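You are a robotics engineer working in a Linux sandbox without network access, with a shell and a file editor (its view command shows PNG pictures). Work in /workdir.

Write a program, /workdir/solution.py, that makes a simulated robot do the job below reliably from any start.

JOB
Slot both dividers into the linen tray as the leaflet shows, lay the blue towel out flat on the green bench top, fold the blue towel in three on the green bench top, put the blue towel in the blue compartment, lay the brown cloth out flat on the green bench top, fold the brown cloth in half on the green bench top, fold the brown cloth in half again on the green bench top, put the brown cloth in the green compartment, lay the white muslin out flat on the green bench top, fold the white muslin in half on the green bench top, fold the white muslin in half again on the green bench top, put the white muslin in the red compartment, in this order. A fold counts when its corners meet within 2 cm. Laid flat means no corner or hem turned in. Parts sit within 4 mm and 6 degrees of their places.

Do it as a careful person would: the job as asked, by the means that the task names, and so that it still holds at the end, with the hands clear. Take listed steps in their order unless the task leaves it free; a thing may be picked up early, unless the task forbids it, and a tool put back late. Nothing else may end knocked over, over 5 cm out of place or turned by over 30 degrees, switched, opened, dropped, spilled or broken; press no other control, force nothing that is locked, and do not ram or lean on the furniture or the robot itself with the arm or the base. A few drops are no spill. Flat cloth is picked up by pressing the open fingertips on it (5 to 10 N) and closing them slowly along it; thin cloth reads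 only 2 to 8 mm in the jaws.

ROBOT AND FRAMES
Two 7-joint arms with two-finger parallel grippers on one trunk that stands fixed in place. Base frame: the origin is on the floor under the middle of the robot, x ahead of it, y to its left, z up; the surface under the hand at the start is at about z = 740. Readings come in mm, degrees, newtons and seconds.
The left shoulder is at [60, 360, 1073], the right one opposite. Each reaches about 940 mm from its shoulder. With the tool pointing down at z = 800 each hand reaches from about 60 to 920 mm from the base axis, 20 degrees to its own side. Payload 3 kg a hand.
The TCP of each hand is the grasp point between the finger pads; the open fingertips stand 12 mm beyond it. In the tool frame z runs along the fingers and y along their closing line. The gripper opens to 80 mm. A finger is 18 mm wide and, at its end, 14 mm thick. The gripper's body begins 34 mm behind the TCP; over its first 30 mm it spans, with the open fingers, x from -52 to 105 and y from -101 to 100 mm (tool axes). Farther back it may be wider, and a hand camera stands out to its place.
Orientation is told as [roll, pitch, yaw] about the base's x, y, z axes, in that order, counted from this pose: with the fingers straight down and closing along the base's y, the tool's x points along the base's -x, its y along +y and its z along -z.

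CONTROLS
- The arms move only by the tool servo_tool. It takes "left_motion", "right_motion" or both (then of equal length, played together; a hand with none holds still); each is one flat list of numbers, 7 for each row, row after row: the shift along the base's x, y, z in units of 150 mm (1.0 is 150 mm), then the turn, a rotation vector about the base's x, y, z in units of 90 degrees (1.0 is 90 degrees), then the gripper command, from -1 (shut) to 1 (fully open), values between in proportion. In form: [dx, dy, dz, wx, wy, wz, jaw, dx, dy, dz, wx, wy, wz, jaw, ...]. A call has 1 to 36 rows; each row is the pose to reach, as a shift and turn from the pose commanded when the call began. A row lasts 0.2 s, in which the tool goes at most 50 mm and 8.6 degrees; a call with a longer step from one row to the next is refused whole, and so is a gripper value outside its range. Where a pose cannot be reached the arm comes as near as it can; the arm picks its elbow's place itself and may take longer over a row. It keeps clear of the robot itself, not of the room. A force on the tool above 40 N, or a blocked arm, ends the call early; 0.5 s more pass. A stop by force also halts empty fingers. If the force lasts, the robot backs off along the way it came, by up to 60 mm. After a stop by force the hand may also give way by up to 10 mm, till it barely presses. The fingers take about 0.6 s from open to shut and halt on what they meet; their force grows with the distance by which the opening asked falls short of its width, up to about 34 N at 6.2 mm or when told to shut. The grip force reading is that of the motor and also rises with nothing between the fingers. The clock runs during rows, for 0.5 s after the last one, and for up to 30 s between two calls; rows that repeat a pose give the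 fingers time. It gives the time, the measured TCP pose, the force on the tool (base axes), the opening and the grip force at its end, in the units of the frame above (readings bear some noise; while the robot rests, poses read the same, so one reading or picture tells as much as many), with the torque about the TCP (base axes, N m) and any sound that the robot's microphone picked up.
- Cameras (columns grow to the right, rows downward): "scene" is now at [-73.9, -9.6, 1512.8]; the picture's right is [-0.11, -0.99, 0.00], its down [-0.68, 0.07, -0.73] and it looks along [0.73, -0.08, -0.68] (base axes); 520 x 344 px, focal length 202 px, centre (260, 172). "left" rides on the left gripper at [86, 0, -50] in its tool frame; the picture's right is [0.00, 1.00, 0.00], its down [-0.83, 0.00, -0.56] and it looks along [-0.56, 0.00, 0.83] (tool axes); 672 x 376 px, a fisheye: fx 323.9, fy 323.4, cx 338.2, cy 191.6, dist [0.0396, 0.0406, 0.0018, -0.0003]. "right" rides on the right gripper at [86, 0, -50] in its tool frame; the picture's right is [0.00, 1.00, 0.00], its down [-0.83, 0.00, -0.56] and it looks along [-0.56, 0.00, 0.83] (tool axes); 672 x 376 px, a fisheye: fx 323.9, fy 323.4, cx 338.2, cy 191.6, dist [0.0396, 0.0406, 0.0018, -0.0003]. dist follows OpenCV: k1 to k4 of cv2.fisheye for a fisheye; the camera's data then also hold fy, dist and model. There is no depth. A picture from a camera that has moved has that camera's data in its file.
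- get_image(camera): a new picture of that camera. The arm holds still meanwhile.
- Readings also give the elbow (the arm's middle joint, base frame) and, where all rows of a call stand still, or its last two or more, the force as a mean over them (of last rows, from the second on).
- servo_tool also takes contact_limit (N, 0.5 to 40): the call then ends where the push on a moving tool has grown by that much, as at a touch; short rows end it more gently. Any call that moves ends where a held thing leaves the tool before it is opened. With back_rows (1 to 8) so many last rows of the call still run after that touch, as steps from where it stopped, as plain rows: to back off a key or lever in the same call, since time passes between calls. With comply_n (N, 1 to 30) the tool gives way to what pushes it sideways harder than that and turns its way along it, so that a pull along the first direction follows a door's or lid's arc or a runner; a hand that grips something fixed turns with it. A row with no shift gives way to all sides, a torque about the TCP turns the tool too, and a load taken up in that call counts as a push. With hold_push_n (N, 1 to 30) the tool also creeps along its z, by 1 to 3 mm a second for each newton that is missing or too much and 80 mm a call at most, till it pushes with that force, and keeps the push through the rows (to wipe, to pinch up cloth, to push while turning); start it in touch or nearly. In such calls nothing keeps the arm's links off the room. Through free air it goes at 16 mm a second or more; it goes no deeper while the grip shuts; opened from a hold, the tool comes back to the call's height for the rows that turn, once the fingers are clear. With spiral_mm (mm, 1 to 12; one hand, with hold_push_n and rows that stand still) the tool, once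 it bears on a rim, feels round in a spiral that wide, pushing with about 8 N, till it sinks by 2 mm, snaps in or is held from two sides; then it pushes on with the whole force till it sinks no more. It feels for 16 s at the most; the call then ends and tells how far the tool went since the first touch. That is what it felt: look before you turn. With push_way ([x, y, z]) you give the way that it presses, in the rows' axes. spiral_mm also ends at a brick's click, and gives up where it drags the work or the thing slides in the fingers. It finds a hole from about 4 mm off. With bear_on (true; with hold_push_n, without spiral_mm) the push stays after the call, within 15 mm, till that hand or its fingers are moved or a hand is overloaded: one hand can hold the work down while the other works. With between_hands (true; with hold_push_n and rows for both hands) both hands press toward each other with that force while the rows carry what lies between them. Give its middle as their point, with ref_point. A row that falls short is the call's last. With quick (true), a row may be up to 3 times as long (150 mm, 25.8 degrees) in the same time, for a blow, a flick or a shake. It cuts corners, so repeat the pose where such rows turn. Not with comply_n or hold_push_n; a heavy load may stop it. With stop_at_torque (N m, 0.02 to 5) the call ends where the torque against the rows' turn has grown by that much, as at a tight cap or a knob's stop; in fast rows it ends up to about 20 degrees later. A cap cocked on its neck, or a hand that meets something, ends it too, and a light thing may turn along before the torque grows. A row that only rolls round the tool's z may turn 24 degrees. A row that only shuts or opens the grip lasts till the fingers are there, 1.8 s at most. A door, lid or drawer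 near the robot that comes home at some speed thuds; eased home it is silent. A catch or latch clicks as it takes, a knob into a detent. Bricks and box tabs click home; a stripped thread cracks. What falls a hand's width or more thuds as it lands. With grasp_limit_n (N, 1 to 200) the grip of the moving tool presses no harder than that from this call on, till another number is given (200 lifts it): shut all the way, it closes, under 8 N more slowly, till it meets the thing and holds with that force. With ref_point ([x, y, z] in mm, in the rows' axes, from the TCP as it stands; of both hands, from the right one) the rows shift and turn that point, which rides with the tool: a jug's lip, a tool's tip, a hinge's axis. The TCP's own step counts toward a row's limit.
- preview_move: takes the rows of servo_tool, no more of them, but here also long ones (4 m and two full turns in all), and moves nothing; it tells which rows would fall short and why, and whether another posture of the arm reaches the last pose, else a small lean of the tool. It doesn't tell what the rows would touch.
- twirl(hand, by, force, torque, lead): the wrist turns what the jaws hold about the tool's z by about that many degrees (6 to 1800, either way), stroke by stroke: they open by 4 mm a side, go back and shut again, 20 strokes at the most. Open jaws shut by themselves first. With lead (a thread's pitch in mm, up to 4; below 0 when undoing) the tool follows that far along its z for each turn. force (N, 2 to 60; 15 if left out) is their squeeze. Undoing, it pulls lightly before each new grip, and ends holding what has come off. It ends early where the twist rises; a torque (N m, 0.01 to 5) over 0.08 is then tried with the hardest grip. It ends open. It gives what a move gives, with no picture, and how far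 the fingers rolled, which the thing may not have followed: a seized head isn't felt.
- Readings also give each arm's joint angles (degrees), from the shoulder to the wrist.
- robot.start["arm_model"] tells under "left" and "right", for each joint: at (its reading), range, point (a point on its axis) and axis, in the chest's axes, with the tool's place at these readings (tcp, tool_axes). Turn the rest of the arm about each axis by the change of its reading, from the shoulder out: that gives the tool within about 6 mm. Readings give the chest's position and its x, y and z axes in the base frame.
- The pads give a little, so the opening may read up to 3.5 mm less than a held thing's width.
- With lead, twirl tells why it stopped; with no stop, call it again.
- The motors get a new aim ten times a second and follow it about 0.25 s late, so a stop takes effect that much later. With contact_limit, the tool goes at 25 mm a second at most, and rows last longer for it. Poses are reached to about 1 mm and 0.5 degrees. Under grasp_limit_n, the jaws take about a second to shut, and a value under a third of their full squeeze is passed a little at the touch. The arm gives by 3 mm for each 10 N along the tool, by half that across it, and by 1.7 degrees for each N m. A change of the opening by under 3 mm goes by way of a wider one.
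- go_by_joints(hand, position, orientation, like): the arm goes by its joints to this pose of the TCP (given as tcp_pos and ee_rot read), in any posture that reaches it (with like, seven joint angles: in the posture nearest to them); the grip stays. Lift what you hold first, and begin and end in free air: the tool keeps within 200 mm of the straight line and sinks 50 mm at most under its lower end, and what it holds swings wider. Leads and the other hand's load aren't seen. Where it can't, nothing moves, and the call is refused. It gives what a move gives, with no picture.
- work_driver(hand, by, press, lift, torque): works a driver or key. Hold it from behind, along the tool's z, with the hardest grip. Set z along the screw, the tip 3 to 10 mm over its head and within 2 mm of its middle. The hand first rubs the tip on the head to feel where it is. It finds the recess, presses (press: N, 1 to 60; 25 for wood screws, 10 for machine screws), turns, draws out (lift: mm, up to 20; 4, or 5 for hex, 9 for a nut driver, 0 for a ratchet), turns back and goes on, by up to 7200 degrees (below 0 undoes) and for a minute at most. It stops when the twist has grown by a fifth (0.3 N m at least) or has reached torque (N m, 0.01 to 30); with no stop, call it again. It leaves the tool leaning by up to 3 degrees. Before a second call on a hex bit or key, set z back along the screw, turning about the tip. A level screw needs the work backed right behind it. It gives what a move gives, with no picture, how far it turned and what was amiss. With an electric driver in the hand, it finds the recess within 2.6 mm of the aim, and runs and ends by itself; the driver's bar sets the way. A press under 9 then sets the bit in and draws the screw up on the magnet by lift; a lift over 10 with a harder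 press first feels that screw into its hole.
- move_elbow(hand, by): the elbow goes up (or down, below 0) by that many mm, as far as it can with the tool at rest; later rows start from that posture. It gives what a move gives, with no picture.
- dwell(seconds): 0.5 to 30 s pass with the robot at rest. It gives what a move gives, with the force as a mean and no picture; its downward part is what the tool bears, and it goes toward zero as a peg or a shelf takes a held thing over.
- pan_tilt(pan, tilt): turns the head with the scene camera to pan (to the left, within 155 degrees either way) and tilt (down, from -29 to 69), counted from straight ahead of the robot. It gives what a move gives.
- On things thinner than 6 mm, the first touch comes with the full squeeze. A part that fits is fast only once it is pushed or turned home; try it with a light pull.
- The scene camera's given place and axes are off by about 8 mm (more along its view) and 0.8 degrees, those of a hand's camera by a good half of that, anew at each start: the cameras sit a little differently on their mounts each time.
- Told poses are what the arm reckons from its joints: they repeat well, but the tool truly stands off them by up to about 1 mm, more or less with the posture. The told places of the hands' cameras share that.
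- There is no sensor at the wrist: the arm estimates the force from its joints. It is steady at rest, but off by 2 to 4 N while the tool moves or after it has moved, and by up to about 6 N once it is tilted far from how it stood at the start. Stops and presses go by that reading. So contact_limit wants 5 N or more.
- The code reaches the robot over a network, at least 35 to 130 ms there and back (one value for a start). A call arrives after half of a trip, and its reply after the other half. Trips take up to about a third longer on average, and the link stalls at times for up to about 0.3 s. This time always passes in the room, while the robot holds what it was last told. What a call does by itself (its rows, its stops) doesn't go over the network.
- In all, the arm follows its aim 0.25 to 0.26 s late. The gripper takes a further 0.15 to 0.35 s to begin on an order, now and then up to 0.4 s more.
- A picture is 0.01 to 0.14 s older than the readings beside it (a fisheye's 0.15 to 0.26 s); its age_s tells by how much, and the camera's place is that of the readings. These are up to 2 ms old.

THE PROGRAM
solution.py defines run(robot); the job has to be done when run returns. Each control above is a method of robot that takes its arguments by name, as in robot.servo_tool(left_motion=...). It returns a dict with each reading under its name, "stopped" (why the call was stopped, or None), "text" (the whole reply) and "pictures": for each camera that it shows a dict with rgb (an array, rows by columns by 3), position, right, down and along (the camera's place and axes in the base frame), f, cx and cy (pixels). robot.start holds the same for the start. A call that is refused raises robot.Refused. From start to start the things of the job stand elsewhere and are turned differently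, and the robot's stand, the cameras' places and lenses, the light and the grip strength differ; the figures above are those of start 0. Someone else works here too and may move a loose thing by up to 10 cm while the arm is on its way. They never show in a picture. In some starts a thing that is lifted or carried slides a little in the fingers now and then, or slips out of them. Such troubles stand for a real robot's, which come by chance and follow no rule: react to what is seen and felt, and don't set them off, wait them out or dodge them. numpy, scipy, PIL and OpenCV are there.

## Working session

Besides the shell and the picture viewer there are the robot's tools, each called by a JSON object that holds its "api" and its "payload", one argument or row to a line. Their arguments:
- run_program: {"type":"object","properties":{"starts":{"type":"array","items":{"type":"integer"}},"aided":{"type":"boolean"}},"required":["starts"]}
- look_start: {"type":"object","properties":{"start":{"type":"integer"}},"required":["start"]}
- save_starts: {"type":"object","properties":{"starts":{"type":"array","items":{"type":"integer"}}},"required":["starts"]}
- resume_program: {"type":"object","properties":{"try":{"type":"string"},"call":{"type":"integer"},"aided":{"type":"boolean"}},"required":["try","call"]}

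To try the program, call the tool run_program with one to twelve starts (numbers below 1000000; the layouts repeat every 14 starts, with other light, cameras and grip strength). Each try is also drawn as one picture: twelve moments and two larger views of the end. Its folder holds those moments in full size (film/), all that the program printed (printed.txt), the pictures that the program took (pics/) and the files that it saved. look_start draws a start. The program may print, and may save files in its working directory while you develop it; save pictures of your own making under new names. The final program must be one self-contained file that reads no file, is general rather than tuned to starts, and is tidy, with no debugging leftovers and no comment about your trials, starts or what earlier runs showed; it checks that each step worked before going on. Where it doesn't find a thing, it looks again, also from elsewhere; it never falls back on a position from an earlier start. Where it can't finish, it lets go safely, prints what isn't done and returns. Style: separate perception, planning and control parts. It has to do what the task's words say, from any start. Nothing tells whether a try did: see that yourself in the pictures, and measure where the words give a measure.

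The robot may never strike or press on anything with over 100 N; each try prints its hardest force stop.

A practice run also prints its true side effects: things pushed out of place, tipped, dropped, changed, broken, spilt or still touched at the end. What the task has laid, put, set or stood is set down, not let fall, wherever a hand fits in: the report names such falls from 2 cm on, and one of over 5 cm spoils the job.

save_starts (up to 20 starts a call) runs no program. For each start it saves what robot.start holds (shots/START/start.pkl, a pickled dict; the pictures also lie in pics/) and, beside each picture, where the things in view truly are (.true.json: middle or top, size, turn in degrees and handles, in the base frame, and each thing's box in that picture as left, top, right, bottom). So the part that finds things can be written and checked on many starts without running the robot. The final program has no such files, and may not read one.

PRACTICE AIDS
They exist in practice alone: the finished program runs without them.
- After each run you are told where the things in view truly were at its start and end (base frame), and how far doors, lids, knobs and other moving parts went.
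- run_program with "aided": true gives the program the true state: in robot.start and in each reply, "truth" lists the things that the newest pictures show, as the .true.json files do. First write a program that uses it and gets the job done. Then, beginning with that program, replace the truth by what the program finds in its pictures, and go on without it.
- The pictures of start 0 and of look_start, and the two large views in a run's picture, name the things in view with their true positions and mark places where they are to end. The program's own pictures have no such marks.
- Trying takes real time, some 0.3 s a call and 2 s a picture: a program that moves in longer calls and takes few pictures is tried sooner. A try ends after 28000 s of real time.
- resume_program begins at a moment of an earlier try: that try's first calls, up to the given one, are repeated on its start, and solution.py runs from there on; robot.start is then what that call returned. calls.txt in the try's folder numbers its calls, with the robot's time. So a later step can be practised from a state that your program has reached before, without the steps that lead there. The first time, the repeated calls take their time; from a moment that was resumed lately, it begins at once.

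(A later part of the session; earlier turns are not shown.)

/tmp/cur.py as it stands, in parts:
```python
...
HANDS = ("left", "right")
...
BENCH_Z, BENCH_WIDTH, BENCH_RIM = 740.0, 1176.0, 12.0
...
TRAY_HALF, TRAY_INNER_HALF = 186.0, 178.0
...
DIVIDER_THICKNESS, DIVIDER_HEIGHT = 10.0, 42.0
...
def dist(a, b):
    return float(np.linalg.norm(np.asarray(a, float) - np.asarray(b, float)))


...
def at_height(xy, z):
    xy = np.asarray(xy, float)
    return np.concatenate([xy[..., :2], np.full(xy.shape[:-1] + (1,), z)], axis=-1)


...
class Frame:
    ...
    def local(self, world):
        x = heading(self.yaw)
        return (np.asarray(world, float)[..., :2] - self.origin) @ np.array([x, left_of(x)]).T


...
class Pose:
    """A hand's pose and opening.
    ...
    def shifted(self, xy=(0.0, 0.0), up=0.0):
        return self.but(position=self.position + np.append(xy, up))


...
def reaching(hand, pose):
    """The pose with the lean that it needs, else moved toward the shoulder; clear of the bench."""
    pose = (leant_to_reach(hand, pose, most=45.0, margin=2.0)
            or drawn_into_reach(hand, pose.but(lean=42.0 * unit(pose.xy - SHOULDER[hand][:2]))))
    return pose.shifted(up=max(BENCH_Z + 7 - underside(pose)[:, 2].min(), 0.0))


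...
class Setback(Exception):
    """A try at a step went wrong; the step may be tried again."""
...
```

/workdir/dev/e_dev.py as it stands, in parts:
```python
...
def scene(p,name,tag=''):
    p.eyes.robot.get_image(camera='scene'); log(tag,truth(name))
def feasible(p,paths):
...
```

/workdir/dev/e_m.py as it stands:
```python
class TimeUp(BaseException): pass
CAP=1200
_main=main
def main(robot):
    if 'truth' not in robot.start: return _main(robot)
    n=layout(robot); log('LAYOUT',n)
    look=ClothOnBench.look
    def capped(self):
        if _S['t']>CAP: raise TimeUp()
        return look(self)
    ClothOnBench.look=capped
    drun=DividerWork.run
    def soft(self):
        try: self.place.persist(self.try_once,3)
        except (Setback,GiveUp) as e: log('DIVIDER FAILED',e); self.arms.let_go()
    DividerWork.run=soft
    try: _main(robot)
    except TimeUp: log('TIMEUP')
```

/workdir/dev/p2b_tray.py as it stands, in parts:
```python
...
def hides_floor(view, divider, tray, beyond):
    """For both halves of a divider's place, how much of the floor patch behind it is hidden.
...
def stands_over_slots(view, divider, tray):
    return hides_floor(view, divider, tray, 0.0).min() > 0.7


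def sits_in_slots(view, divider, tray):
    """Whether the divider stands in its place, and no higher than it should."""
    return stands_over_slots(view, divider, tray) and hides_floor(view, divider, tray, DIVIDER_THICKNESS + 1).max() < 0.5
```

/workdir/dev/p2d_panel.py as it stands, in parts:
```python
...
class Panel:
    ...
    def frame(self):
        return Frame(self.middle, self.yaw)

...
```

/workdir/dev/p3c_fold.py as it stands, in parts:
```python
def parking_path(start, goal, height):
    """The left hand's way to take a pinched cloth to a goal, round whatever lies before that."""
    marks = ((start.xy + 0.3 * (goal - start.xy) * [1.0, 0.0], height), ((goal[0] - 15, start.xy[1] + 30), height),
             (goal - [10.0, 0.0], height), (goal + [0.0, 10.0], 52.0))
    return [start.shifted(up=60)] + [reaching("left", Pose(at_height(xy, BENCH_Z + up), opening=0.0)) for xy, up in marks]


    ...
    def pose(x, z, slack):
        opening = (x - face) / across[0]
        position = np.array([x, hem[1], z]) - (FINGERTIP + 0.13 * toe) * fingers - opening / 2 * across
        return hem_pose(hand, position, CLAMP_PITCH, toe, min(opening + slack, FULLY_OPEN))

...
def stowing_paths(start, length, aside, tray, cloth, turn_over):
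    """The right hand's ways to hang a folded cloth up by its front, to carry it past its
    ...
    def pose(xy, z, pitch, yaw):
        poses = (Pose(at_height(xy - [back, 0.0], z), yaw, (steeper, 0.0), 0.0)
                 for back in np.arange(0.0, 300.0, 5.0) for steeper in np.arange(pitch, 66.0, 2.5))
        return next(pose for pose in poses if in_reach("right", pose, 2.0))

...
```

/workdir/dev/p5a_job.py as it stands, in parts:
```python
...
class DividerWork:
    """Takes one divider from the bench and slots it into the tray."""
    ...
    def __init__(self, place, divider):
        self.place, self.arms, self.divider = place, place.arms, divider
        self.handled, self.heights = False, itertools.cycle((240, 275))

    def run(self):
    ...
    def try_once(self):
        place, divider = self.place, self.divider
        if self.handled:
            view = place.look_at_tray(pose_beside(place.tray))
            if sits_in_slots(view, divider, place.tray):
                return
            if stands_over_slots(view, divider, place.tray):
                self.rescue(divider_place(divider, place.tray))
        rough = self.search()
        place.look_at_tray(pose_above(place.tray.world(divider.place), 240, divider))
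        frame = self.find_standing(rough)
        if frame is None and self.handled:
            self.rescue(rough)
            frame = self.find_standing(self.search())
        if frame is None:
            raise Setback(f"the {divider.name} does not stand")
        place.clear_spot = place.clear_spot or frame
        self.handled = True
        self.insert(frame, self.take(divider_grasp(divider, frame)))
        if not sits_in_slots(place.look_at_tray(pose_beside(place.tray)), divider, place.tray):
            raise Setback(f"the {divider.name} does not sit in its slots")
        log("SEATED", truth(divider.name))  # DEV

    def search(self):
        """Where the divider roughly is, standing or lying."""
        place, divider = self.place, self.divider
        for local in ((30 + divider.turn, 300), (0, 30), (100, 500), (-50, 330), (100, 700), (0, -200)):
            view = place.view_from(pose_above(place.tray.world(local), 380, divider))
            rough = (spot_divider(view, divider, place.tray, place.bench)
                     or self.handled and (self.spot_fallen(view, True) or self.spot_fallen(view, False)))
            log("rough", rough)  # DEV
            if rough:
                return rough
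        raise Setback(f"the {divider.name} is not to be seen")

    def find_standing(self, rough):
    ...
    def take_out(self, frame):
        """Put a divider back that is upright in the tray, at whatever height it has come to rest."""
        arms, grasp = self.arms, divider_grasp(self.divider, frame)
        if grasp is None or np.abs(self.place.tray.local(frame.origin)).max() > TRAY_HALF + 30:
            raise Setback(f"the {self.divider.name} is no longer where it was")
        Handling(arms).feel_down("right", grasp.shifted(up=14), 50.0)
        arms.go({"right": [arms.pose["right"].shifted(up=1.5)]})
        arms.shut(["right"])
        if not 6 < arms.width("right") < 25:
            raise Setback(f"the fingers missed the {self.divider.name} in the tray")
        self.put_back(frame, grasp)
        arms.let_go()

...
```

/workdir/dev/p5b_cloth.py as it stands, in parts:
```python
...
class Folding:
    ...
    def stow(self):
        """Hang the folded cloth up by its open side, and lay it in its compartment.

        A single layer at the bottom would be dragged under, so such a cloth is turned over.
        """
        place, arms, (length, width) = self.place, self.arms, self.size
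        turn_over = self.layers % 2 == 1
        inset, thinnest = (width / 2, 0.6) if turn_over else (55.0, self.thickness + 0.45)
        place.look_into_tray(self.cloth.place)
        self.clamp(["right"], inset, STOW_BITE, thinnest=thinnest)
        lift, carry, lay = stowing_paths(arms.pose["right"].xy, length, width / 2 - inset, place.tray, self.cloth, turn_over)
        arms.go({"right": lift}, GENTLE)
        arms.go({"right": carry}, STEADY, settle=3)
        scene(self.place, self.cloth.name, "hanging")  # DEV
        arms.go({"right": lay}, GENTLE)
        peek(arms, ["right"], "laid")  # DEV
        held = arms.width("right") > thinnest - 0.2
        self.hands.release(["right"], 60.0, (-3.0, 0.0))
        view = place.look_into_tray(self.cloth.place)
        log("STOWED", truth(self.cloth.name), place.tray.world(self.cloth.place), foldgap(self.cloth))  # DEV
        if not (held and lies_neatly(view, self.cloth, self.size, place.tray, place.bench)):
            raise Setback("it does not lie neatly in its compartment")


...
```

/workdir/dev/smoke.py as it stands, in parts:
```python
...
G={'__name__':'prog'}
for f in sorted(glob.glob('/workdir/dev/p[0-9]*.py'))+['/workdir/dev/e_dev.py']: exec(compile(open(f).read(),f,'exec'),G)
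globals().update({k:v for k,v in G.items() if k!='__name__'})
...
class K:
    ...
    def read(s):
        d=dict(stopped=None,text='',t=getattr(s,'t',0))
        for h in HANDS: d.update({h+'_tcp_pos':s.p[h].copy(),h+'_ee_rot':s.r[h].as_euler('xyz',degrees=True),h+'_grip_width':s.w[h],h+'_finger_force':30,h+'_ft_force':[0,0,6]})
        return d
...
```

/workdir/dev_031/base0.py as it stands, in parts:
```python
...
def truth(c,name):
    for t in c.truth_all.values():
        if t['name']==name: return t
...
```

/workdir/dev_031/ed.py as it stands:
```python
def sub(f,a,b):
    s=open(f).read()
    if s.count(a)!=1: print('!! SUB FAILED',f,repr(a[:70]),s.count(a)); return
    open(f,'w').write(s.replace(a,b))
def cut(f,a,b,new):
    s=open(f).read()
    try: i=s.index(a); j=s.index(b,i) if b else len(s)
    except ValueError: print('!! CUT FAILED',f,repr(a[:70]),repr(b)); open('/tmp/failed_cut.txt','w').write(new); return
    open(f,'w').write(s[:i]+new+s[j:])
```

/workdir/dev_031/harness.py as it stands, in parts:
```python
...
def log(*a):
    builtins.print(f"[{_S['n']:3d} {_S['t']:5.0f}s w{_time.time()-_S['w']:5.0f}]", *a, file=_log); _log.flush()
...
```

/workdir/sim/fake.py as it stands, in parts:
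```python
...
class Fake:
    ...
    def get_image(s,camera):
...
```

```bash
cd /workdir/dev; cat > /tmp/x.py <<'EOF'
from ed import *
f='p5a_job.py'
sub(f,'''        self.handled, self.heights = False, itertools.cycle((240, 275))
''','''        self.handled, self.heights, self.false_leads = False, itertools.cycle((240, 275)), []
''')
sub(f,'''        if frame is None:
            raise Setback(f"the {divider.name} does not stand")
''','''        if frame is None:
            raise Setback(f"the {divider.name} does not stand")
''')
sub(f,'''            if rough:
                return rough
        raise Setback(f"the {divider.name} is not to be seen")
''','''            if rough and all(dist(rough.origin, xy) > 30 for xy in self.false_leads):
                return rough
        self.false_leads = []
        raise Setback(f"the {divider.name} is not to be seen")
''')
sub(f,'''        if grasp is None or np.abs(self.place.tray.local(frame.origin)).max() > TRAY_HALF + 30:
            raise Setback''','''        if grasp is None or np.abs(self.place.tray.local(frame.origin)).max() > TRAY_HALF + 30:
            self.false_leads.append(frame.origin)
            raise Setback''')
sub(f,'''        for local in ((30 + divider.turn, 300), (0, 30), (100, 500), (-50, 330), (100, 700), (0, -200)):''',
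'''        for local in ((30 + divider.turn, 300), (0, 30), (100, 500), (-110, 450), (100, 700), (0, -200)):''')
f='smoke.py'
sub(f,'''        for h in HANDS: d.update({''','''        d['arm_model']={h:{'range':[[-170,170]]*7} for h in HANDS}
        for h in HANDS: d.update({h+'_joint angles':[0,0,0,90,0,50,0],''')
f='e_dev.py'
sub(f,"    p.eyes.robot.get_image(camera='scene'); log(tag,truth(name))","    log(tag)")
f='e_m.py'
sub(f,"CAP=1200","CAP=1900")
cut(f,"    drun=DividerWork.run","    try: _main","")
EOF
PYTHONPATH=. python3 /tmp/x.py; cat e_m.py; python3 smoke.py 2>&1 | tail -50; awk 'length>115 && !/# DEV$/ {print FILENAME": "FNR": "length}' p[0-9]*.py
```

```text
class TimeUp(BaseException): pass
CAP=1900
_main=main
def main(robot):
    if 'truth' not in robot.start: return _main(robot)
    n=layout(robot); log('LAYOUT',n)
    look=ClothOnBench.look
    def capped(self):
        if _S['t']>CAP: raise TimeUp()
        return look(self)
    ClothOnBench.look=capped
    try: _main(robot)
    except TimeUp: log('TIMEUP')
0 blue towel ok 174
  pinch (-90, 90) [ 668. -487.  758.    1.    0.    0.   44.]
  pinch (90, 90) [ 848. -483.  758.    1.    2.    0.   44.]
  pinch (0, -90) [ 762. -665.  758.    1.    0.    0.   44.]
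  pinch (-160, 90) [ 601. -488.  758.    1.    0.    0.   44.]
  pinch (-90, 20) [ 670. -551.  758.   91.    0.    0.   44.]
  pinch (-90, 215) [ 666. -362.  758.   91.    0.    0.   44.]
  pinch (150, -90) None
0 brown cloth ok 210
  aside (700, 0) [899. 251.]
  aside (850, -100) [945. 271.]
  aside (620, 120) [899. 251.]
  aside (880, 200) [899. 251.]
0 white muslin ok 210
  aside (700, 0) [664. 251.]
  aside (850, -100) [710. 271.]
  aside (620, 120) [664. 251.]
  aside (880, 200) [664. 251.]
100 blue towel ok 173
100 brown cloth ok 207
  aside (700, 0) [899. 351.]
  aside (850, -100) [945. 371.]
  aside (620, 120) [899. 351.]
  aside (880, 300) [880. 300.]
100 white muslin ok 206
  aside (700, 0) [664. 351.]
  aside (850, -100) [710. 371.]
  aside (620, 120) [664. 351.]
  aside (880, 300) [880. 300.]
-50 blue towel ok 174
-50 brown cloth ok 210
  aside (700, 0) [899. 201.]
  aside (850, -100) [945. 221.]
  aside (620, 120) [899. 201.]
  aside (880, 150) [899. 201.]
-50 white muslin ok 210
  aside (700, 0) [664. 201.]
  aside (850, -100) [710. 221.]
  aside (620, 120) [664. 201.]
  aside (880, 150) [664. 201.]
p2b_tray.py: 233: 116
p2b_tray.py: 242: 121
p2c_cloth.py: 107: 116
p2c_cloth.py: 158: 120
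p2d_panel.py: 126: 120
p3b_cloth.py: 186: 117
p3b_cloth.py: 216: 116
p3c_fold.py: 7: 122
p3c_fold.py: 22: 119
p3c_fold.py: 23: 117
p3c_fold.py: 60: 120
p3c_fold.py: 175: 120
p3d_fallen.py: 56: 120
p4a_arms.py: 145: 117
p4b_handling.py: 115: 116
p5a_job.py: 201: 119
p5a_job.py: 235: 119
p5b_cloth.py: 78: 117
p5b_cloth.py: 254: 119
p5b_cloth.py: 366: 117
p5b_cloth.py: 445: 125
p5b_cloth.py: 479: 116
```

```bash
cd /workdir; for s in 100 101 104 106 107 108; do echo == $s; cat runs/036_start$s/printed.txt | cut -c1-110; done
```

```text
== 100
   58 s  The long divider sits in its slots.
   96 s  The short divider sits in its slots.
  263 s  The blue towel lies flat.
  302 s  The blue towel is folded to 2 layers.
  355 s  The blue towel is folded to 3 layers.
  425 s  The blue towel lies in its compartment.
  614 s  The brown cloth lies flat.
  670 s  The brown cloth is folded to 2 layers.
  743 s  The brown cloth is folded to 4 layers.
  806 s  The brown cloth lies in its compartment.
  966 s  The white muslin lies flat.
 1023 s  The white muslin is folded to 2 layers.
 1087 s  The white muslin is folded to 4 layers.
 1154 s  The white muslin lies in its compartment.
The dividers are in their slots, and the three cloths lie folded in their compartments.
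== 101
   58 s  The long divider sits in its slots.
   96 s  The short divider sits in its slots.
  239 s  The blue towel lies flat.
  279 s  The blue towel is folded to 2 layers.
  331 s  The blue towel is folded to 3 layers.
  399 s  The blue towel lies in its compartment.
  533 s  The brown cloth lies flat.
  590 s  The brown cloth is folded to 2 layers.
  664 s  The brown cloth is folded to 4 layers.
  729 s  The brown cloth lies in its compartment.
  890 s  The white muslin lies flat.
  958 s  The white muslin is folded to 2 layers.
 1020 s  The white muslin is folded to 4 layers.
 1085 s  The white muslin lies in its compartment.
The dividers are in their slots, and the three cloths lie folded in their compartments.
== 104
   56 s  The long divider sits in its slots.
   93 s  The short divider sits in its slots.
  223 s  The blue towel lies flat.
  262 s  The blue towel is folded to 2 layers.
  310 s  The blue towel is folded to 3 layers.
  376 s  The blue towel lies in its compartment.
  759 s  The brown cloth lies flat.
  813 s  The brown cloth is folded to 2 layers.
  884 s  The brown cloth is folded to 4 layers.
  945 s  The brown cloth lies in its compartment.
 1042 s  The white muslin lies flat.
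 1097 s  The white muslin is folded to 2 layers.
 1165 s  The white muslin is folded to 4 layers.
 1226 s  The white muslin lies in its compartment.
The dividers are in their slots, and the three cloths lie folded in their compartments.
== 106
   54 s  The long divider sits in its slots.
   91 s  The short divider sits in its slots.
  434 s  The blue towel lies flat.
  502 s  Trying again: the fold is not neat.
  827 s  The blue towel lies flat.
  854 s  Trying again: the fingers missed its hem.
  917 s  The blue towel is folded to 2 layers.
  976 s  The blue towel is folded to 3 layers.
 1043 s  The blue towel lies in its compartment.
 1170 s  The brown cloth lies flat.
 1225 s  The brown cloth is folded to 2 layers.
 1295 s  The brown cloth is folded to 4 layers.
 1357 s  The brown cloth lies in its compartment.
 1539 s  The white muslin lies flat.
 1603 s  The white muslin is folded to 2 layers.
 1676 s  The white muslin is folded to 4 layers.
 1740 s  The white muslin lies in its compartment.
The dividers are in their slots, and the three cloths lie folded in their compartments.
== 107
   54 s  The long divider sits in its slots.
   91 s  The short divider sits in its slots.
  215 s  The blue towel lies flat.
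  268 s  The blue towel is folded to 2 layers.
  317 s  The blue towel is folded to 3 layers.
  382 s  The blue towel lies in its compartment.
  751 s  The brown cloth lies flat.
  803 s  The brown cloth is folded to 2 layers.
  873 s  The brown cloth is folded to 4 layers.
  932 s  The brown cloth lies in its compartment.
 1086 s  The white muslin lies flat.
 1158 s  Trying again: the fold is not neat.
 1407 s  The white muslin lies flat.
 1460 s  The white muslin is folded to 2 layers.
 1528 s  The white muslin is folded to 4 layers.
 1587 s  The white muslin lies in its compartment.
The dividers are in their slots, and the three cloths lie folded in their compartments.
== 108
   53 s  The long divider sits in its slots.
   90 s  The short divider sits in its slots.
  205 s  The blue towel lies flat.
  274 s  The blue towel is folded to 2 layers.
  324 s  The blue towel is folded to 3 layers.
  389 s  The blue towel lies in its compartment.
  598 s  The brown cloth lies flat.
  653 s  The brown cloth is folded to 2 layers.
  726 s  The brown cloth is folded to 4 layers.
  790 s  The brown cloth lies in its compartment.
 1101 s  The white muslin lies flat.
 1157 s  The white muslin is folded to 2 layers.
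 1228 s  The white muslin is folded to 4 layers.
 1290 s  The white muslin lies in its compartment.
The dividers are in their slots, and the three cloths lie folded in their compartments.
```

```bash
cd /workdir/dev; cat > /tmp/x.py <<'EOF'
from ed import *
sub('p2b_tray.py','''    return stands_over_slots(view, divider, tray) and hides_floor(view, divider, tray, DIVIDER_THICKNESS + 1).max() < 0.5''',
'''    return (stands_over_slots(view, divider, tray)
            and hides_floor(view, divider, tray, DIVIDER_THICKNESS + 1).max() < 0.5)''')
sub('p3c_fold.py','''    return [start.shifted(up=60)] + [reaching("left", Pose(at_height(xy, BENCH_Z + up), opening=0.0)) for xy, up in marks]''',
'''    poses = [reaching("left", Pose(at_height(xy, BENCH_Z + up), opening=0.0)) for xy, up in marks]
    return [start.shifted(up=60)] + poses''')
sub('p5b_cloth.py','''        lift, carry, lay = stowing_paths(arms.pose["right"].xy, length, width / 2 - inset, place.tray, self.cloth, turn_over)''',
'''        lift, carry, lay = stowing_paths(arms.pose["right"].xy, length, width / 2 - inset,
                                         place.tray, self.cloth, turn_over)''')
EOF
PYTHONPATH=. python3 /tmp/x.py; cat p2c_cloth.py; ./build.sh e_dev.py e_m.py
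```

```text
@dataclass(eq=False)
class Tip:
    """A place where a cloth's outline juts out. It may be a corner, or the end of a fold."""
    xy: np.ndarray
    index: int
    inward: np.ndarray
    edges: dict
    angle: float
    bluntness: float
    runs: tuple
    mottle: float
    parallax: float

    @property
    def chance(self):
        """How likely this is an own corner: those are square or keen, crisp, even and low."""
        return logistic(np.interp(self.angle, (42, 60, 88, 110, 150), (5.0, 3.2, 2.5, 0.7, -1.2))
                        - 0.4 * min(self.bluntness, 6) - 0.8 * np.log(12 * self.mottle + 0.25)
                        - 0.55 * np.log1p(self.parallax))


def colour_share(view, points, colour):
    """How fully each point shows the cloth's colour rather than the bench's or another cloth's."""
    rgb, shown = view.sample(points)
    rgb = cv2.GaussianBlur(rgb, (0, 0), 0.7)
    tints, own = view.tint(rgb), np.array(TINT[colour])
    share = np.clip(tints @ own / (own @ own), 0.0, 1.0)
    rivals = np.min([np.linalg.norm(tints - TINT[other], axis=-1) * (1.6 if other == "white" else 1.0)
                     for other in CLOTH_COLOURS if other != colour], axis=0)
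    mine = np.linalg.norm(tints - share[..., None] * own, axis=-1)
    share[rivals < mine * (1.6 if colour == "white" else 1.0)] = 0.0
    return share, shown, rgb.sum(axis=-1)


class Outline:
    """What a cloth covers of a level surface, as far as all views agree on it."""
    STEP = 2.0

    def __init__(self, grid, mask, shares, brightness):
        self.grid, self.mask, self.shares, self.brightness = grid, mask, shares, brightness
        self.area = mask.sum() * grid.step ** 2
        self.middle = grid.xy[mask].mean(axis=0)
        self.depth = ndimage.distance_transform_edt(mask) * grid.step
        self.rim = self._trace_rim()

    @classmethod
    def find(cls, views, colour, grid, allowed, z=BENCH_Z + 1):
        shares, shown, brightness = zip(*(colour_share(v, grid.points(z), colour) for v in views))
        shares = [np.where(seen, share, 1.0) for share, seen in zip(shares, shown)]
        covered = (np.min(shares, axis=0) > 0.45) & np.any(shown, axis=0) & allowed
        cores = blobs(opened(covered, 7), 3000 / grid.step ** 2)
        if not cores:
            return None
        mask = ndimage.binary_dilation(cores[0], iterations=8, mask=opened(covered, 2) | cores[0])
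        mask = ndimage.binary_fill_holes(mask)
        middle = at_height(grid.xy[mask].mean(axis=0), z)
        nearest = np.argmin([dist(view.position, middle) for view in views])
        return cls(grid, mask, shares, brightness[nearest])

    def _trace_rim(self):
        """Evenly spaced points round the cloth, anticlockwise."""
        fine = cv2.resize(self.mask.astype(np.float32), None, fx=3, fy=3, interpolation=cv2.INTER_LINEAR)
        contours = cv2.findContours((fine > 0.4).astype(np.uint8), cv2.RETR_EXTERNAL,
                                    cv2.CHAIN_APPROX_NONE)[0]
        cells = max(contours, key=len)[:, 0, ::-1].astype(float)
        points = self.grid.first + ndimage.gaussian_filter1d(cells - 1, 2.5, axis=0,
                                                             mode="wrap") * self.grid.step / 3
        loop = np.vstack([points, points[:1]])
        along = np.append(0.0, np.cumsum(np.linalg.norm(np.diff(loop, axis=0), axis=1)))
        steps = np.arange(0.0, along[-1] - self.STEP / 2, self.STEP)
        return np.stack([np.interp(steps, along, loop[:, k]) for k in (0, 1)], axis=1)

    def stretch(self, index, first, last):
        """The rim's points from `first` to `last` mm on from a point of it."""
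        way = 1 if last >= first else -1
        offsets = np.arange(round(first / self.STEP), round(last / self.STEP) + way, way)
        return self.rim[(index + offsets) % len(self.rim)]

    def straight_run(self, index, way, tolerance=2.5):
        """How far the rim runs straight on from a point."""
        length = 16.0
        while length < 420:
            points = self.stretch(index, 6 * way, (length + 6) * way)
            if np.abs((points - points[0]) @ left_of(unit(points[-1] - points[0]))).max() > tolerance:
                break
            length += 6
        return length

    def tips(self):
        ahead, behind = (np.roll(self.rim, k, axis=0) - self.rim for k in (-9, 9))
        turn = 180 - np.degrees(np.arctan2(ahead[:, 0] * behind[:, 1] - ahead[:, 1] * behind[:, 0],
                                           np.sum(ahead * behind, axis=1))) % 360
        peaks = (turn == ndimage.maximum_filter1d(turn, 19, mode="wrap")) & (turn > 28)
        return [self._tip(index) for index in np.flatnonzero(peaks)]

    def _tip(self, index):
        (a, u), (b, v) = (fit_line(self.stretch(index, 6 * way, 30 * way)) for way in (1, -1))
        inward = unit(left_of(u) - left_of(v)) if u @ v < 0 else unit(u + v)
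        xy = self.rim[index]
        bluntness = (abs((xy - a) @ left_of(u)) + abs((xy - b) @ left_of(v))) / 2
        near = np.linalg.norm(self.grid.xy - xy, axis=-1) < 45
        inside = self.brightness[near & (self.depth > 4.5)]
        mottle = inside.std() / inside.mean() if len(inside) > 5 else 1.0
        disputed = near & (np.ptp(self.shares, axis=0) > 0.5)
        return Tip(xy, index, inward, {1: u, -1: v}, float(np.degrees(np.arccos(np.clip(u @ v, -1, 1)))), bluntness,
                   (self.straight_run(index, 1), self.straight_run(index, -1)), mottle,
                   disputed.sum() * self.grid.step ** 2 / 90)

    def foothold(self, way):
        """A spot well inside the cloth: near its edge toward `way`, or its middle if that is zero."""
        spots = self.grid.xy[self.depth >= min(30.0 if any(way) else 55.0, self.depth.max() - 2)] - self.middle
        merit = spots @ way - 0.8 * np.abs(spots @ left_of(way)) - 0.1 * np.linalg.norm(spots, axis=1)
        return self.middle + spots[np.argmax(merit)]

    def box(self):
        """The smallest rectangle round the cloth: its frame, x along the longer side, and its size."""
        middle, size, turn = cv2.minAreaRect(self.rim.astype(np.float32))
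        turn += 90.0 if size[1] > size[0] else 0.0
        return Frame(np.array(middle), wrap(turn, 180.0)), np.array(sorted(size, reverse=True))


def sight_limit(colour):
    """How near a cloth can be seen, in the bench's frame: a brown one is lost on the wooden rim."""
    return 2.0 if colour == "brown" else 4.0 - BENCH_RIM


def find_cloth(views, colour, tray, bench):
    """The outline of a cloth that lies on the bench, or None."""
    grid = Grid(500, 1060, -500, 560, 2.0)
    on_bench = bench.local(grid.xy)
    allowed = ((on_bench[..., 0] > sight_limit(colour)) & (on_bench[..., 1] < -2)
               & (np.abs(tray.local(grid.xy)).max(axis=-1) > TRAY_HALF + 4)
               & ((grid.xy[..., 0] < BACK_LIMIT + 10) | (on_bench[..., 1] > -300)))
    return Outline.find(views, colour, grid, allowed)


def cloth_by_floor(view, cloth, tray, bench):
    """A raster round the tray, and where the cloth's colour lies on each of the floors there."""
    grid = Grid.around(tray.origin, TRAY_HALF + 110, 2.0)
    points = grid.points(TRAY_FLOOR_Z)
    coloured = opened(view.coloured(points, cloth.colour, 0.13 if cloth.colour == "white" else 0.2), 3)
    floors = floor_in_sight(view, points, tray)
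    floors["bench"] &= on_green_top(bench, grid.xy) & (grid.xy[..., 0] < BACK_LIMIT)
    return grid, {name: floor & coloured for name, floor in floors.items()}


def lies_neatly(view, cloth, size, tray, bench):
    """Whether the cloth shows nowhere but in its compartment, and there as a rectangle of this size.

    The blue towel cannot be told from its own floor.
    """
    grid, parts = cloth_by_floor(view, cloth, tray, bench)
    inside = parts.pop(cloth.patch)
    if cloth.colour != "blue":
        parts.pop("blue patch")
    astray, share = (area * grid.step ** 2 / np.prod(size) for area in (sum(map(np.sum, parts.values())), inside.sum()))
    log("astray", astray, {k: int(v.sum() * 4) for k, v in parts.items()}, share)  # DEV
    if share < 0.75 or (astray > 0.03 and (share < 0.88 or cloth.colour == "blue")):
        return False
    sides = np.array(cv2.minAreaRect(grid.xy[blobs(inside)[0]].astype(np.float32))[1])
    log("neat", sides, inside.sum() * grid.step ** 2 / np.prod(sides))  # DEV
    return cloth.colour == "blue" or inside.sum() * grid.step ** 2 > 0.83 * np.prod(sides)


def heap_spots(view, cloth, tray, bench):
    """Spots where a cloth that lies in or on the tray may be pinched, the most rumpled first."""
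    grid, parts = cloth_by_floor(view, cloth, tray, bench)
    if cloth.colour != "blue":
        parts.pop("blue patch")
    depth = ndimage.distance_transform_edt(np.any(list(parts.values()), axis=0)) * grid.step
    shade = np.log(view.sample(grid.points(TRAY_FLOOR_Z))[0].sum(axis=-1) + 12)
    rumple = ndimage.gaussian_filter(ndimage.gaussian_gradient_magnitude(shade, 1.5) * (depth > 8), 5)
    merit = np.where(depth > 16, rumple * np.minimum(depth, 40), 0.0)
    peaks = (merit == ndimage.maximum_filter(merit, 21)) & (merit > 0)
    return grid.xy[peaks][np.argsort(-merit[peaks])]
2687 ../solution.py
```

{"api": "run_program", "payload": {
  "starts": [112,113,114,115,116,117,118,119,120,121,122,123],
  "aided": true
}}

```text
start 112: the program ran to its end; ended at 1902 s after 1133 calls; force stops 1, the hardest at 40 N; side effects: none; picture: runs/039_start112/film.png
truly, at the start (base frame, mm): long divider middle [783.0, -336.0, 761.0], turned -92.0 degrees; short divider middle [917.0, -207.0, 761.0], turned 4.0 degrees; blue towel middle [682.0, -182.0, 758.0], its own corners [[754.0, -91.0, 752.0], [655.0, -137.0, 741.0], [665.0, -208.0, 794.0], [711.0, -249.0, 741.0]], 24% lying open; green bench top top [913.0, -195.0, 740.0], turned -90.0 degrees; blue compartment top [756.0, -666.0, 746.0], turned -90.0 degrees; brown cloth middle [751.0, 73.0, 757.0], its own corners [[823.0, 69.0, 741.0], [734.0, 164.0, 767.0], [641.0, 83.0, 741.0], [829.0, -28.0, 741.0]], 35% lying open; green compartment top [847.0, -483.0, 746.0], turned -90.0 degrees; white muslin middle [728.0, 319.0, 756.0], its own corners [[786.0, 326.0, 741.0], [716.0, 360.0, 741.0], [587.0, 330.0, 741.0], [787.0, 220.0, 741.0]], 38% lying open; red compartment top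 [664.0, -483.0, 746.0], turned -90.0 degrees; linen tray middle [756.0, -575.0, 760.0], turned -90.0 degrees
truly, at the end (base frame, mm): long divider middle [758.0, -579.0, 767.0], turned -90.0 degrees; short divider middle [758.0, -486.0, 767.0], turned 0.0 degrees; blue towel middle [759.0, -666.0, 749.0], its own corners [[618.0, -603.0, 761.0], [907.0, -601.0, 759.0], [908.0, -722.0, 755.0], [615.0, -731.0, 752.0]], 33% lying open; green bench top top [913.0, -195.0, 740.0], turned -90.0 degrees; blue compartment top [759.0, -670.0, 746.0], turned -90.0 degrees; brown cloth middle [846.0, -491.0, 750.0], its own corners [[776.0, -551.0, 751.0], [781.0, -549.0, 752.0], [781.0, -526.0, 747.0], [782.0, -554.0, 750.0]], 25% lying open; green compartment top [849.0, -486.0, 746.0], turned -90.0 degrees; white muslin middle [663.0, -33.0, 742.0], its own corners [[518.0, -165.0, 740.0], [531.0, 103.0, 741.0], [805.0, 100.0, 745.0], [794.0, -171.0, 741.0]], 98% lying open; red compartment top [666.0, -487.0, 746.0], turned -90.0 degrees; gift box left lid wing middle [634.0, -54.0, 581.0], turned to 0.0 degrees (shut 90.0, open 0.0); tray leaflet middle [1095.0, -350.0, 873.0], turned -93.0 degrees
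truly, parts that move: gift box left front ear turns from 90 (shut) to 0 (open) degrees: -0 at the start, -0 to -0 on the way, -0 at the end; gift box left side turns from 90 (shut) to 0 (open) degrees: 0 at the start, 0 to 0 on the way, 0 at the end; gift box left back ear turns from 90 (shut) to 0 (open) degrees: 0 at the start, 0 to 0 on the way, 0 at the end; gift box left lid wing turns from 90 (shut) to 0 (open) degrees: 0 at the start, 0 to 0 on the way, 0 at the end
   55 s  The long divider sits in its slots.
   63 s  Trying again: the short divider does not stand.
   98 s  The short divider sits in its slots.
  226 s  The blue towel lies flat.
  274 s  The blue towel is folded to 2 layers.
  322 s  The blue towel is folded to 3 layers.
  388 s  The blue towel lies in its compartment.
  683 s  The brown cloth lies flat.
  739 s  The brown cloth is folded to 2 layers.
  811 s  The brown cloth is folded to 4 layers.
  872 s  The brown cloth lies in its compartment.
 1367 s  The white muslin lies flat.
 1398 s  Trying again: the left hand fell short.
 1440 s  Trying again: the left hand fell short.
 1483 s  Trying again: the left hand fell short.
 1662 s  The white muslin lies flat.
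 1692 s  Trying again: the left hand fell short.
 1736 s  Trying again: the left hand fell short.
 1742 s  Trying again: it has come out of shape.
 1795 s  The white muslin lies flat.
 1822 s  Trying again: the left hand fell short.
 1855 s  Trying again: the left hand fell short.

start 113: the program ran to its end; ended at 1404 s after 756 calls; force stops 0; side effects: none; picture: runs/039_start113/film.png
truly, at the start (base frame, mm): long divider middle [767.0, -244.0, 761.0], turned -93.0 degrees; short divider middle [872.0, -72.0, 761.0], turned -10.0 degrees; blue towel middle [721.0, -78.0, 759.0], its own corners [[780.0, 25.0, 743.0], [694.0, -36.0, 741.0], [650.0, -92.0, 775.0], [830.0, -178.0, 741.0]], 29% lying open; blue compartment top [756.0, -566.0, 746.0], turned -90.0 degrees; brown cloth middle [740.0, 169.0, 757.0], its own corners [[821.0, 200.0, 741.0], [735.0, 267.0, 767.0], [635.0, 155.0, 741.0], [835.0, 87.0, 742.0]], 38% lying open; green compartment top [847.0, -383.0, 746.0], turned -90.0 degrees; white muslin middle [725.0, 428.0, 755.0], its own corners [[781.0, 446.0, 741.0], [722.0, 487.0, 752.0], [581.0, 422.0, 741.0], [795.0, 344.0, 741.0]], 37% lying open; red compartment top [664.0, -383.0, 746.0], turned -90.0 degrees; linen tray middle [756.0, -475.0, 760.0], turned -90.0 degrees; gift box left front ear middle [623.0, -259.0, 581.0], turned to -0.0 degrees (shut 90.0, open 0.0); gift box left side middle [623.0, -157.0, 581.0], turned to 0.0 degrees (shut 90.0, open 0.0)
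truly, at the end (base frame, mm): long divider middle [768.0, -481.0, 767.0], turned -90.0 degrees; short divider middle [767.0, -388.0, 767.0], turned 0.0 degrees; blue towel middle [767.0, -573.0, 750.0], its own corners [[624.0, -510.0, 759.0], [916.0, -521.0, 754.0], [914.0, -636.0, 754.0], [617.0, -630.0, 757.0]], 34% lying open; green bench top top [913.0, -95.0, 740.0], turned -90.0 degrees; blue compartment top [768.0, -572.0, 746.0], turned -90.0 degrees; brown cloth middle [853.0, -394.0, 750.0], its own corners [[785.0, -454.0, 749.0], [787.0, -451.0, 761.0], [789.0, -455.0, 747.0], [788.0, -460.0, 748.0]], 27% lying open; green compartment top [859.0, -388.0, 746.0], turned -90.0 degrees; white muslin middle [675.0, -390.0, 749.0], its own corners [[608.0, -447.0, 747.0], [608.0, -452.0, 751.0], [607.0, -457.0, 750.0], [606.0, -444.0, 751.0]], 26% lying open; red compartment top [676.0, -389.0, 746.0], turned -90.0 degrees; linen tray middle [768.0, -480.0, 760.0], turned -90.0 degrees
truly, parts that move: gift box left front ear turns from 90 (shut) to 0 (open) degrees: -0 at the start, -0 to -0 on the way, -0 at the end; gift box left side turns from 90 (shut) to 0 (open) degrees: 0 at the start, 0 to 0 on the way, 0 at the end; gift box left back ear turns from 90 (shut) to 0 (open) degrees: 0 at the start, 0 to 0 on the way, 0 at the end; gift box left lid wing turns from 90 (shut) to 0 (open) degrees: 0 at the start, 0 to 0 on the way, 0 at the end
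   56 s  Trying again: the long divider did not find its slots.
  100 s  The long divider sits in its slots.
  139 s  The short divider sits in its slots.
  273 s  The blue towel lies flat.
  352 s  Trying again: the fold is not neat.
  491 s  The blue towel lies flat.
  531 s  The blue towel is folded to 2 layers.
  581 s  The blue towel is folded to 3 layers.
  649 s  The blue towel lies in its compartment.
  880 s  The brown cloth lies flat.
  937 s  The brown cloth is folded to 2 layers.
 1016 s  The brown cloth is folded to 4 layers.
 1080 s  The brown cloth lies in its compartment.
 1202 s  The white muslin lies flat.
 1259 s  The white muslin is folded to 2 layers.
 1336 s  The white muslin is folded to 4 layers.
 1400 s  The white muslin lies in its compartment.
The dividers are in their slots, and the three cloths lie folded in their compartments.

start 114: the program ran to its end; ended at 1318 s after 762 calls; force stops 2, the hardest at 40 N; side effects: none; picture: runs/039_start114/film.png
truly, at the start (base frame, mm): long divider middle [787.0, -335.0, 761.0], turned -88.0 degrees; short divider middle [913.0, -191.0, 761.0], turned -23.0 degrees; blue towel middle [672.0, -175.0, 756.0], its own corners [[741.0, -86.0, 741.0], [646.0, -120.0, 741.0], [622.0, -197.0, 794.0], [769.0, -284.0, 741.0]], 28% lying open; green bench top top [913.0, -195.0, 740.0], turned -90.0 degrees; blue compartment top [756.0, -666.0, 746.0], turned -90.0 degrees; brown cloth middle [796.0, 91.0, 755.0], its own corners [[876.0, 143.0, 741.0], [755.0, 180.0, 768.0], [690.0, 69.0, 741.0], [893.0, -3.0, 742.0]], 38% lying open; green compartment top [847.0, -483.0, 746.0], turned -90.0 degrees; white muslin middle [714.0, 287.0, 755.0], its own corners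 [[792.0, 309.0, 741.0], [724.0, 347.0, 749.0], [572.0, 301.0, 741.0], [772.0, 172.0, 741.0]], 40% lying open; red compartment top [664.0, -483.0, 746.0], turned -90.0 degrees; linen tray middle [756.0, -575.0, 760.0], turned -90.0 degrees
truly, at the end (base frame, mm): long divider middle [759.0, -578.0, 767.0], turned -90.0 degrees; short divider middle [759.0, -486.0, 767.0], turned 0.0 degrees; blue towel middle [758.0, -672.0, 749.0], its own corners [[617.0, -604.0, 762.0], [901.0, -611.0, 763.0], [903.0, -730.0, 758.0], [613.0, -727.0, 757.0]], 35% lying open; green bench top top [913.0, -195.0, 740.0], turned -90.0 degrees; blue compartment top [760.0, -669.0, 746.0], turned -90.0 degrees; brown cloth middle [846.0, -491.0, 751.0], its own corners [[778.0, -550.0, 747.0], [782.0, -553.0, 748.0], [780.0, -549.0, 748.0], [780.0, -543.0, 750.0]], 24% lying open; green compartment top [851.0, -486.0, 746.0], turned -90.0 degrees; white muslin middle [664.0, -488.0, 749.0], its own corners [[596.0, -547.0, 757.0], [597.0, -544.0, 760.0], [602.0, -551.0, 747.0], [595.0, -552.0, 749.0]], 26% lying open; red compartment top [668.0, -487.0, 746.0], turned -90.0 degrees; linen tray middle [759.0, -578.0, 760.0], turned -90.0 degrees
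truly, parts that move: gift box left front ear turns from 90 (shut) to 0 (open) degrees: -0 at the start, -0 to -0 on the way, -0 at the end; gift box left side turns from 90 (shut) to 0 (open) degrees: 0 at the start, 0 to 0 on the way, 0 at the end; gift box left back ear turns from 90 (shut) to 0 (open) degrees: 0 at the start, 0 to 0 on the way, 0 at the end; gift box left lid wing turns from 90 (shut) to 0 (open) degrees: 0 at the start, 0 to 0 on the way, 0 at the end
   54 s  The long divider sits in its slots.
   91 s  The short divider sits in its slots.
  434 s  The blue towel lies flat.
  495 s  The blue towel is folded to 2 layers.
  546 s  The blue towel is folded to 3 layers.
  613 s  The blue towel lies in its compartment.
  783 s  The brown cloth lies flat.
  838 s  The brown cloth is folded to 2 layers.
  910 s  The brown cloth is folded to 4 layers.
  974 s  The brown cloth lies in its compartment.
 1127 s  The white muslin lies flat.
 1182 s  The white muslin is folded to 2 layers.
 1253 s  The white muslin is folded to 4 layers.
 1315 s  The white muslin lies in its compartment.
The dividers are in their slots, and the three cloths lie folded in their compartments.

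start 115: the program ran to its end; ended at 1631 s after 928 calls; force stops 1, the hardest at 40 N; side effects: none; picture: runs/039_start115/film.png
truly, at the start (base frame, mm): long divider middle [763.0, -334.0, 761.0], turned -87.0 degrees; short divider middle [890.0, -216.0, 761.0], turned 27.0 degrees; blue towel middle [686.0, -165.0, 759.0], its own corners [[763.0, -83.0, 742.0], [663.0, -123.0, 741.0], [628.0, -143.0, 768.0], [775.0, -251.0, 741.0]], 24% lying open; green bench top top [913.0, -195.0, 740.0], turned -90.0 degrees; blue compartment top [756.0, -666.0, 746.0], turned -90.0 degrees; brown cloth middle [796.0, 91.0, 755.0], its own corners [[876.0, 143.0, 741.0], [755.0, 180.0, 768.0], [690.0, 69.0, 741.0], [893.0, -3.0, 742.0]], 38% lying open; green compartment top [847.0, -483.0, 746.0], turned -90.0 degrees; white muslin middle [714.0, 287.0, 755.0], its own corners [[792.0, 309.0, 741.0], [724.0, 347.0, 749.0], [572.0, 301.0, 741.0], [772.0, 172.0, 741.0]], 40% lying open; red compartment top [664.0, -483.0, 746.0], turned -90.0 degrees
truly, at the end (base frame, mm): long divider middle [763.0, -578.0, 767.0], turned -90.0 degrees; short divider middle [763.0, -485.0, 767.0], turned 0.0 degrees; blue towel middle [765.0, -669.0, 749.0], its own corners [[623.0, -603.0, 757.0], [917.0, -616.0, 752.0], [910.0, -726.0, 754.0], [617.0, -731.0, 753.0]], 34% lying open; green bench top top [913.0, -195.0, 740.0], turned -90.0 degrees; blue compartment top [763.0, -669.0, 746.0], turned -90.0 degrees; brown cloth middle [853.0, -489.0, 749.0], its own corners [[785.0, -552.0, 747.0], [789.0, -553.0, 748.0], [788.0, -553.0, 760.0], [783.0, -544.0, 747.0]], 27% lying open; green compartment top [854.0, -485.0, 746.0], turned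 -90.0 degrees; white muslin middle [665.0, -488.0, 750.0], its own corners [[597.0, -546.0, 747.0], [600.0, -550.0, 748.0], [594.0, -548.0, 750.0], [608.0, -521.0, 767.0]], 26% lying open; red compartment top [671.0, -486.0, 746.0], turned -90.0 degrees; linen tray middle [762.0, -577.0, 760.0], turned -90.0 degrees
truly, parts that move: gift box left front ear turns from 90 (shut) to 0 (open) degrees: -0 at the start, -0 to -0 on the way, -0 at the end; gift box left side turns from 90 (shut) to 0 (open) degrees: 0 at the start, 0 to 0 on the way, 0 at the end; gift box left back ear turns from 90 (shut) to 0 (open) degrees: 0 at the start, 0 to 0 on the way, 0 at the end; gift box left lid wing turns from 90 (shut) to 0 (open) degrees: 0 at the start, 0 to 0 on the way, 0 at the end
   54 s  The long divider sits in its slots.
   91 s  The short divider sits in its slots.
  252 s  The blue towel lies flat.
  298 s  The blue towel is folded to 2 layers.
  348 s  The blue towel is folded to 3 layers.
  416 s  The blue towel lies in its compartment.
  596 s  The brown cloth lies flat.
  650 s  The brown cloth is folded to 2 layers.
  722 s  The brown cloth is folded to 4 layers.
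  785 s  The brown cloth lies in its compartment.
 1424 s  The white muslin lies flat.
 1489 s  The white muslin is folded to 2 layers.
 1560 s  The white muslin is folded to 4 layers.
 1628 s  The white muslin lies in its compartment.
The dividers are in their slots, and the three cloths lie folded in their compartments.

start 116: the program ran to its end; ended at 1905 s after 1159 calls; force stops 0; side effects: none; picture: runs/039_start116/film.png
truly, at the start (base frame, mm): long divider middle [781.0, -344.0, 761.0], turned -96.0 degrees; short divider middle [909.0, -158.0, 761.0], turned 16.0 degrees; blue towel middle [677.0, -174.0, 758.0], its own corners [[745.0, -74.0, 741.0], [649.0, -130.0, 741.0], [614.0, -191.0, 782.0], [779.0, -253.0, 741.0]], 27% lying open; green bench top top [913.0, -195.0, 740.0], turned -90.0 degrees; blue compartment top [756.0, -666.0, 746.0], turned -90.0 degrees; brown cloth middle [820.0, 72.0, 756.0], its own corners [[867.0, 102.0, 741.0], [813.0, 166.0, 772.0], [714.0, 77.0, 741.0], [894.0, -38.0, 742.0]], 35% lying open; green compartment top [847.0, -483.0, 746.0], turned -90.0 degrees; white muslin middle [707.0, 315.0, 755.0], its own corners [[767.0, 330.0, 741.0], [709.0, 364.0, 742.0], [562.0, 316.0, 741.0], [773.0, 213.0, 741.0]], 40% lying open; red compartment top [664.0, -483.0, 746.0], turned -90.0 degrees
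truly, at the end (base frame, mm): long divider middle [760.0, -578.0, 767.0], turned -90.0 degrees; short divider middle [759.0, -485.0, 767.0], turned 0.0 degrees; blue towel middle [759.0, -673.0, 749.0], its own corners [[615.0, -605.0, 758.0], [907.0, -608.0, 754.0], [908.0, -732.0, 756.0], [613.0, -735.0, 750.0]], 35% lying open; green bench top top [913.0, -195.0, 740.0], turned -90.0 degrees; blue compartment top [760.0, -669.0, 746.0], turned -90.0 degrees; brown cloth middle [846.0, -488.0, 750.0], its own corners [[785.0, -542.0, 757.0], [799.0, -551.0, 771.0], [789.0, -556.0, 765.0], [787.0, -553.0, 757.0]], 25% lying open; green compartment top [850.0, -486.0, 746.0], turned -90.0 degrees; white muslin middle [672.0, -36.0, 741.0], its own corners [[811.0, -99.0, 741.0], [536.0, -102.0, 741.0], [534.0, -106.0, 741.0], [810.0, -98.0, 749.0]], 52% lying open; red compartment top [667.0, -487.0, 746.0], turned -90.0 degrees; gift box left lid wing middle [634.0, -54.0, 581.0], turned to 0.0 degrees (shut 90.0, open 0.0); gift box left back ear middle [624.0, -155.0, 581.0], turned to 0.0 degrees (shut 90.0, open 0.0); gift box left side middle [623.0, -257.0, 581.0], turned to 0.0 degrees (shut 90.0, open 0.0); gift box left front ear middle [623.0, -359.0, 581.0], turned to -0.0 degrees (shut 90.0, open 0.0)
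truly, parts that move: gift box left front ear turns from 90 (shut) to 0 (open) degrees: -0 at the start, -0 to -0 on the way, -0 at the end; gift box left side turns from 90 (shut) to 0 (open) degrees: 0 at the start, 0 to 0 on the way, 0 at the end; gift box left back ear turns from 90 (shut) to 0 (open) degrees: 0 at the start, 0 to 0 on the way, 0 at the end; gift box left lid wing turns from 90 (shut) to 0 (open) degrees: 0 at the start, 0 to 0 on the way, 0 at the end
   54 s  The long divider sits in its slots.
   90 s  The short divider sits in its slots.
  122 s  Trying again: it is not to be seen on the bench.
  179 s  Trying again: another cloth lies in the work place.
  302 s  The blue towel lies flat.
  358 s  The blue towel is folded to 2 layers.
  406 s  The blue towel is folded to 3 layers.
  474 s  The blue towel lies in its compartment.
  733 s  The brown cloth lies flat.
  788 s  The brown cloth is folded to 2 layers.
  856 s  The brown cloth is folded to 4 layers.
  939 s  Trying again: its hem does not come to the bench's edge.
 1020 s  Trying again: its hem does not come to the bench's edge.
 1100 s  Trying again: its hem does not come to the bench's edge.
 1511 s  The brown cloth lies flat.
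 1568 s  The brown cloth is folded to 2 layers.
 1638 s  The brown cloth is folded to 4 layers.
 1701 s  The brown cloth lies in its compartment.
 1827 s  The white muslin lies flat.
 1883 s  The white muslin is folded to 2 layers.

start 117: the program ran to its end; ended at 1217 s after 704 calls; force stops 0; side effects: none; picture: runs/039_start117/film.png
truly, at the start (base frame, mm): long divider middle [745.0, -336.0, 761.0], turned -88.0 degrees; short divider middle [897.0, -150.0, 761.0], turned -10.0 degrees; blue towel middle [713.0, -184.0, 758.0], its own corners [[783.0, -79.0, 741.0], [674.0, -122.0, 741.0], [659.0, -182.0, 783.0], [770.0, -229.0, 741.0]], 26% lying open; green bench top top [913.0, -195.0, 740.0], turned -90.0 degrees; blue compartment top [756.0, -666.0, 746.0], turned -90.0 degrees; brown cloth middle [768.0, 59.0, 756.0], its own corners [[838.0, 99.0, 741.0], [757.0, 159.0, 766.0], [649.0, 34.0, 741.0], [869.0, -18.0, 742.0]], 36% lying open; green compartment top [847.0, -483.0, 746.0], turned -90.0 degrees; white muslin middle [714.0, 287.0, 755.0], its own corners [[792.0, 309.0, 741.0], [724.0, 347.0, 749.0], [572.0, 301.0, 741.0], [772.0, 172.0, 741.0]], 40% lying open; red compartment top [664.0, -483.0, 746.0], turned -90.0 degrees
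truly, at the end (base frame, mm): long divider middle [761.0, -577.0, 767.0], turned -90.0 degrees; short divider middle [760.0, -484.0, 767.0], turned 0.0 degrees; blue towel middle [756.0, -672.0, 749.0], its own corners [[615.0, -602.0, 753.0], [905.0, -617.0, 754.0], [903.0, -728.0, 750.0], [609.0, -726.0, 750.0]], 36% lying open; green bench top top [913.0, -195.0, 740.0], turned -90.0 degrees; blue compartment top [760.0, -668.0, 746.0], turned -90.0 degrees; brown cloth middle [849.0, -489.0, 750.0], its own corners [[782.0, -551.0, 749.0], [786.0, -497.0, 746.0], [782.0, -551.0, 747.0], [781.0, -555.0, 747.0]], 26% lying open; green compartment top [851.0, -485.0, 746.0], turned -90.0 degrees; white muslin middle [666.0, -489.0, 749.0], its own corners [[599.0, -551.0, 747.0], [600.0, -558.0, 748.0], [602.0, -553.0, 750.0], [598.0, -549.0, 747.0]], 27% lying open; red compartment top [668.0, -485.0, 746.0], turned -90.0 degrees; linen tray middle [760.0, -577.0, 760.0], turned -90.0 degrees
truly, parts that move: gift box left front ear turns from 90 (shut) to 0 (open) degrees: -0 at the start, -0 to -0 on the way, -0 at the end; gift box left side turns from 90 (shut) to 0 (open) degrees: 0 at the start, 0 to 0 on the way, 0 at the end; gift box left back ear turns from 90 (shut) to 0 (open) degrees: 0 at the start, 0 to 0 on the way, 0 at the end; gift box left lid wing turns from 90 (shut) to 0 (open) degrees: 0 at the start, 0 to 0 on the way, 0 at the end
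   55 s  The long divider sits in its slots.
   91 s  The short divider sits in its slots.
  358 s  The blue towel lies flat.
  408 s  The blue towel is folded to 2 layers.
  458 s  The blue towel is folded to 3 layers.
  526 s  The blue towel lies in its compartment.
  662 s  The brown cloth lies flat.
  718 s  The brown cloth is folded to 2 layers.
  788 s  The brown cloth is folded to 4 layers.
  852 s  The brown cloth lies in its compartment.
 1023 s  The white muslin lies flat.
 1079 s  The white muslin is folded to 2 layers.
 1153 s  The white muslin is folded to 4 layers.
 1214 s  The white muslin lies in its compartment.
The dividers are in their slots, and the three cloths lie folded in their compartments.

start 118: the program ran to its end; ended at 1828 s after 1012 calls; force stops 3, the hardest at 40 N; side effects: none; picture: runs/039_start118/film.png
truly, at the start (base frame, mm): long divider middle [764.0, -382.0, 761.0], turned -92.0 degrees; short divider middle [856.0, -245.0, 761.0], turned 2.0 degrees; blue towel middle [674.0, -221.0, 760.0], its own corners [[748.0, -128.0, 741.0], [649.0, -179.0, 741.0], [621.0, -246.0, 788.0], [773.0, -281.0, 741.0]], 25% lying open; blue compartment top [756.0, -716.0, 746.0], turned -90.0 degrees; brown cloth middle [731.0, 2.0, 755.0], its own corners [[795.0, 43.0, 741.0], [662.0, 82.0, 762.0], [634.0, 1.0, 741.0], [830.0, -86.0, 741.0]], 36% lying open; green compartment top [847.0, -533.0, 746.0], turned -90.0 degrees; white muslin middle [729.0, 286.0, 755.0], its own corners [[780.0, 300.0, 741.0], [715.0, 338.0, 741.0], [590.0, 276.0, 741.0], [794.0, 214.0, 741.0]], 31% lying open; red compartment top [664.0, -533.0, 746.0], turned -90.0 degrees
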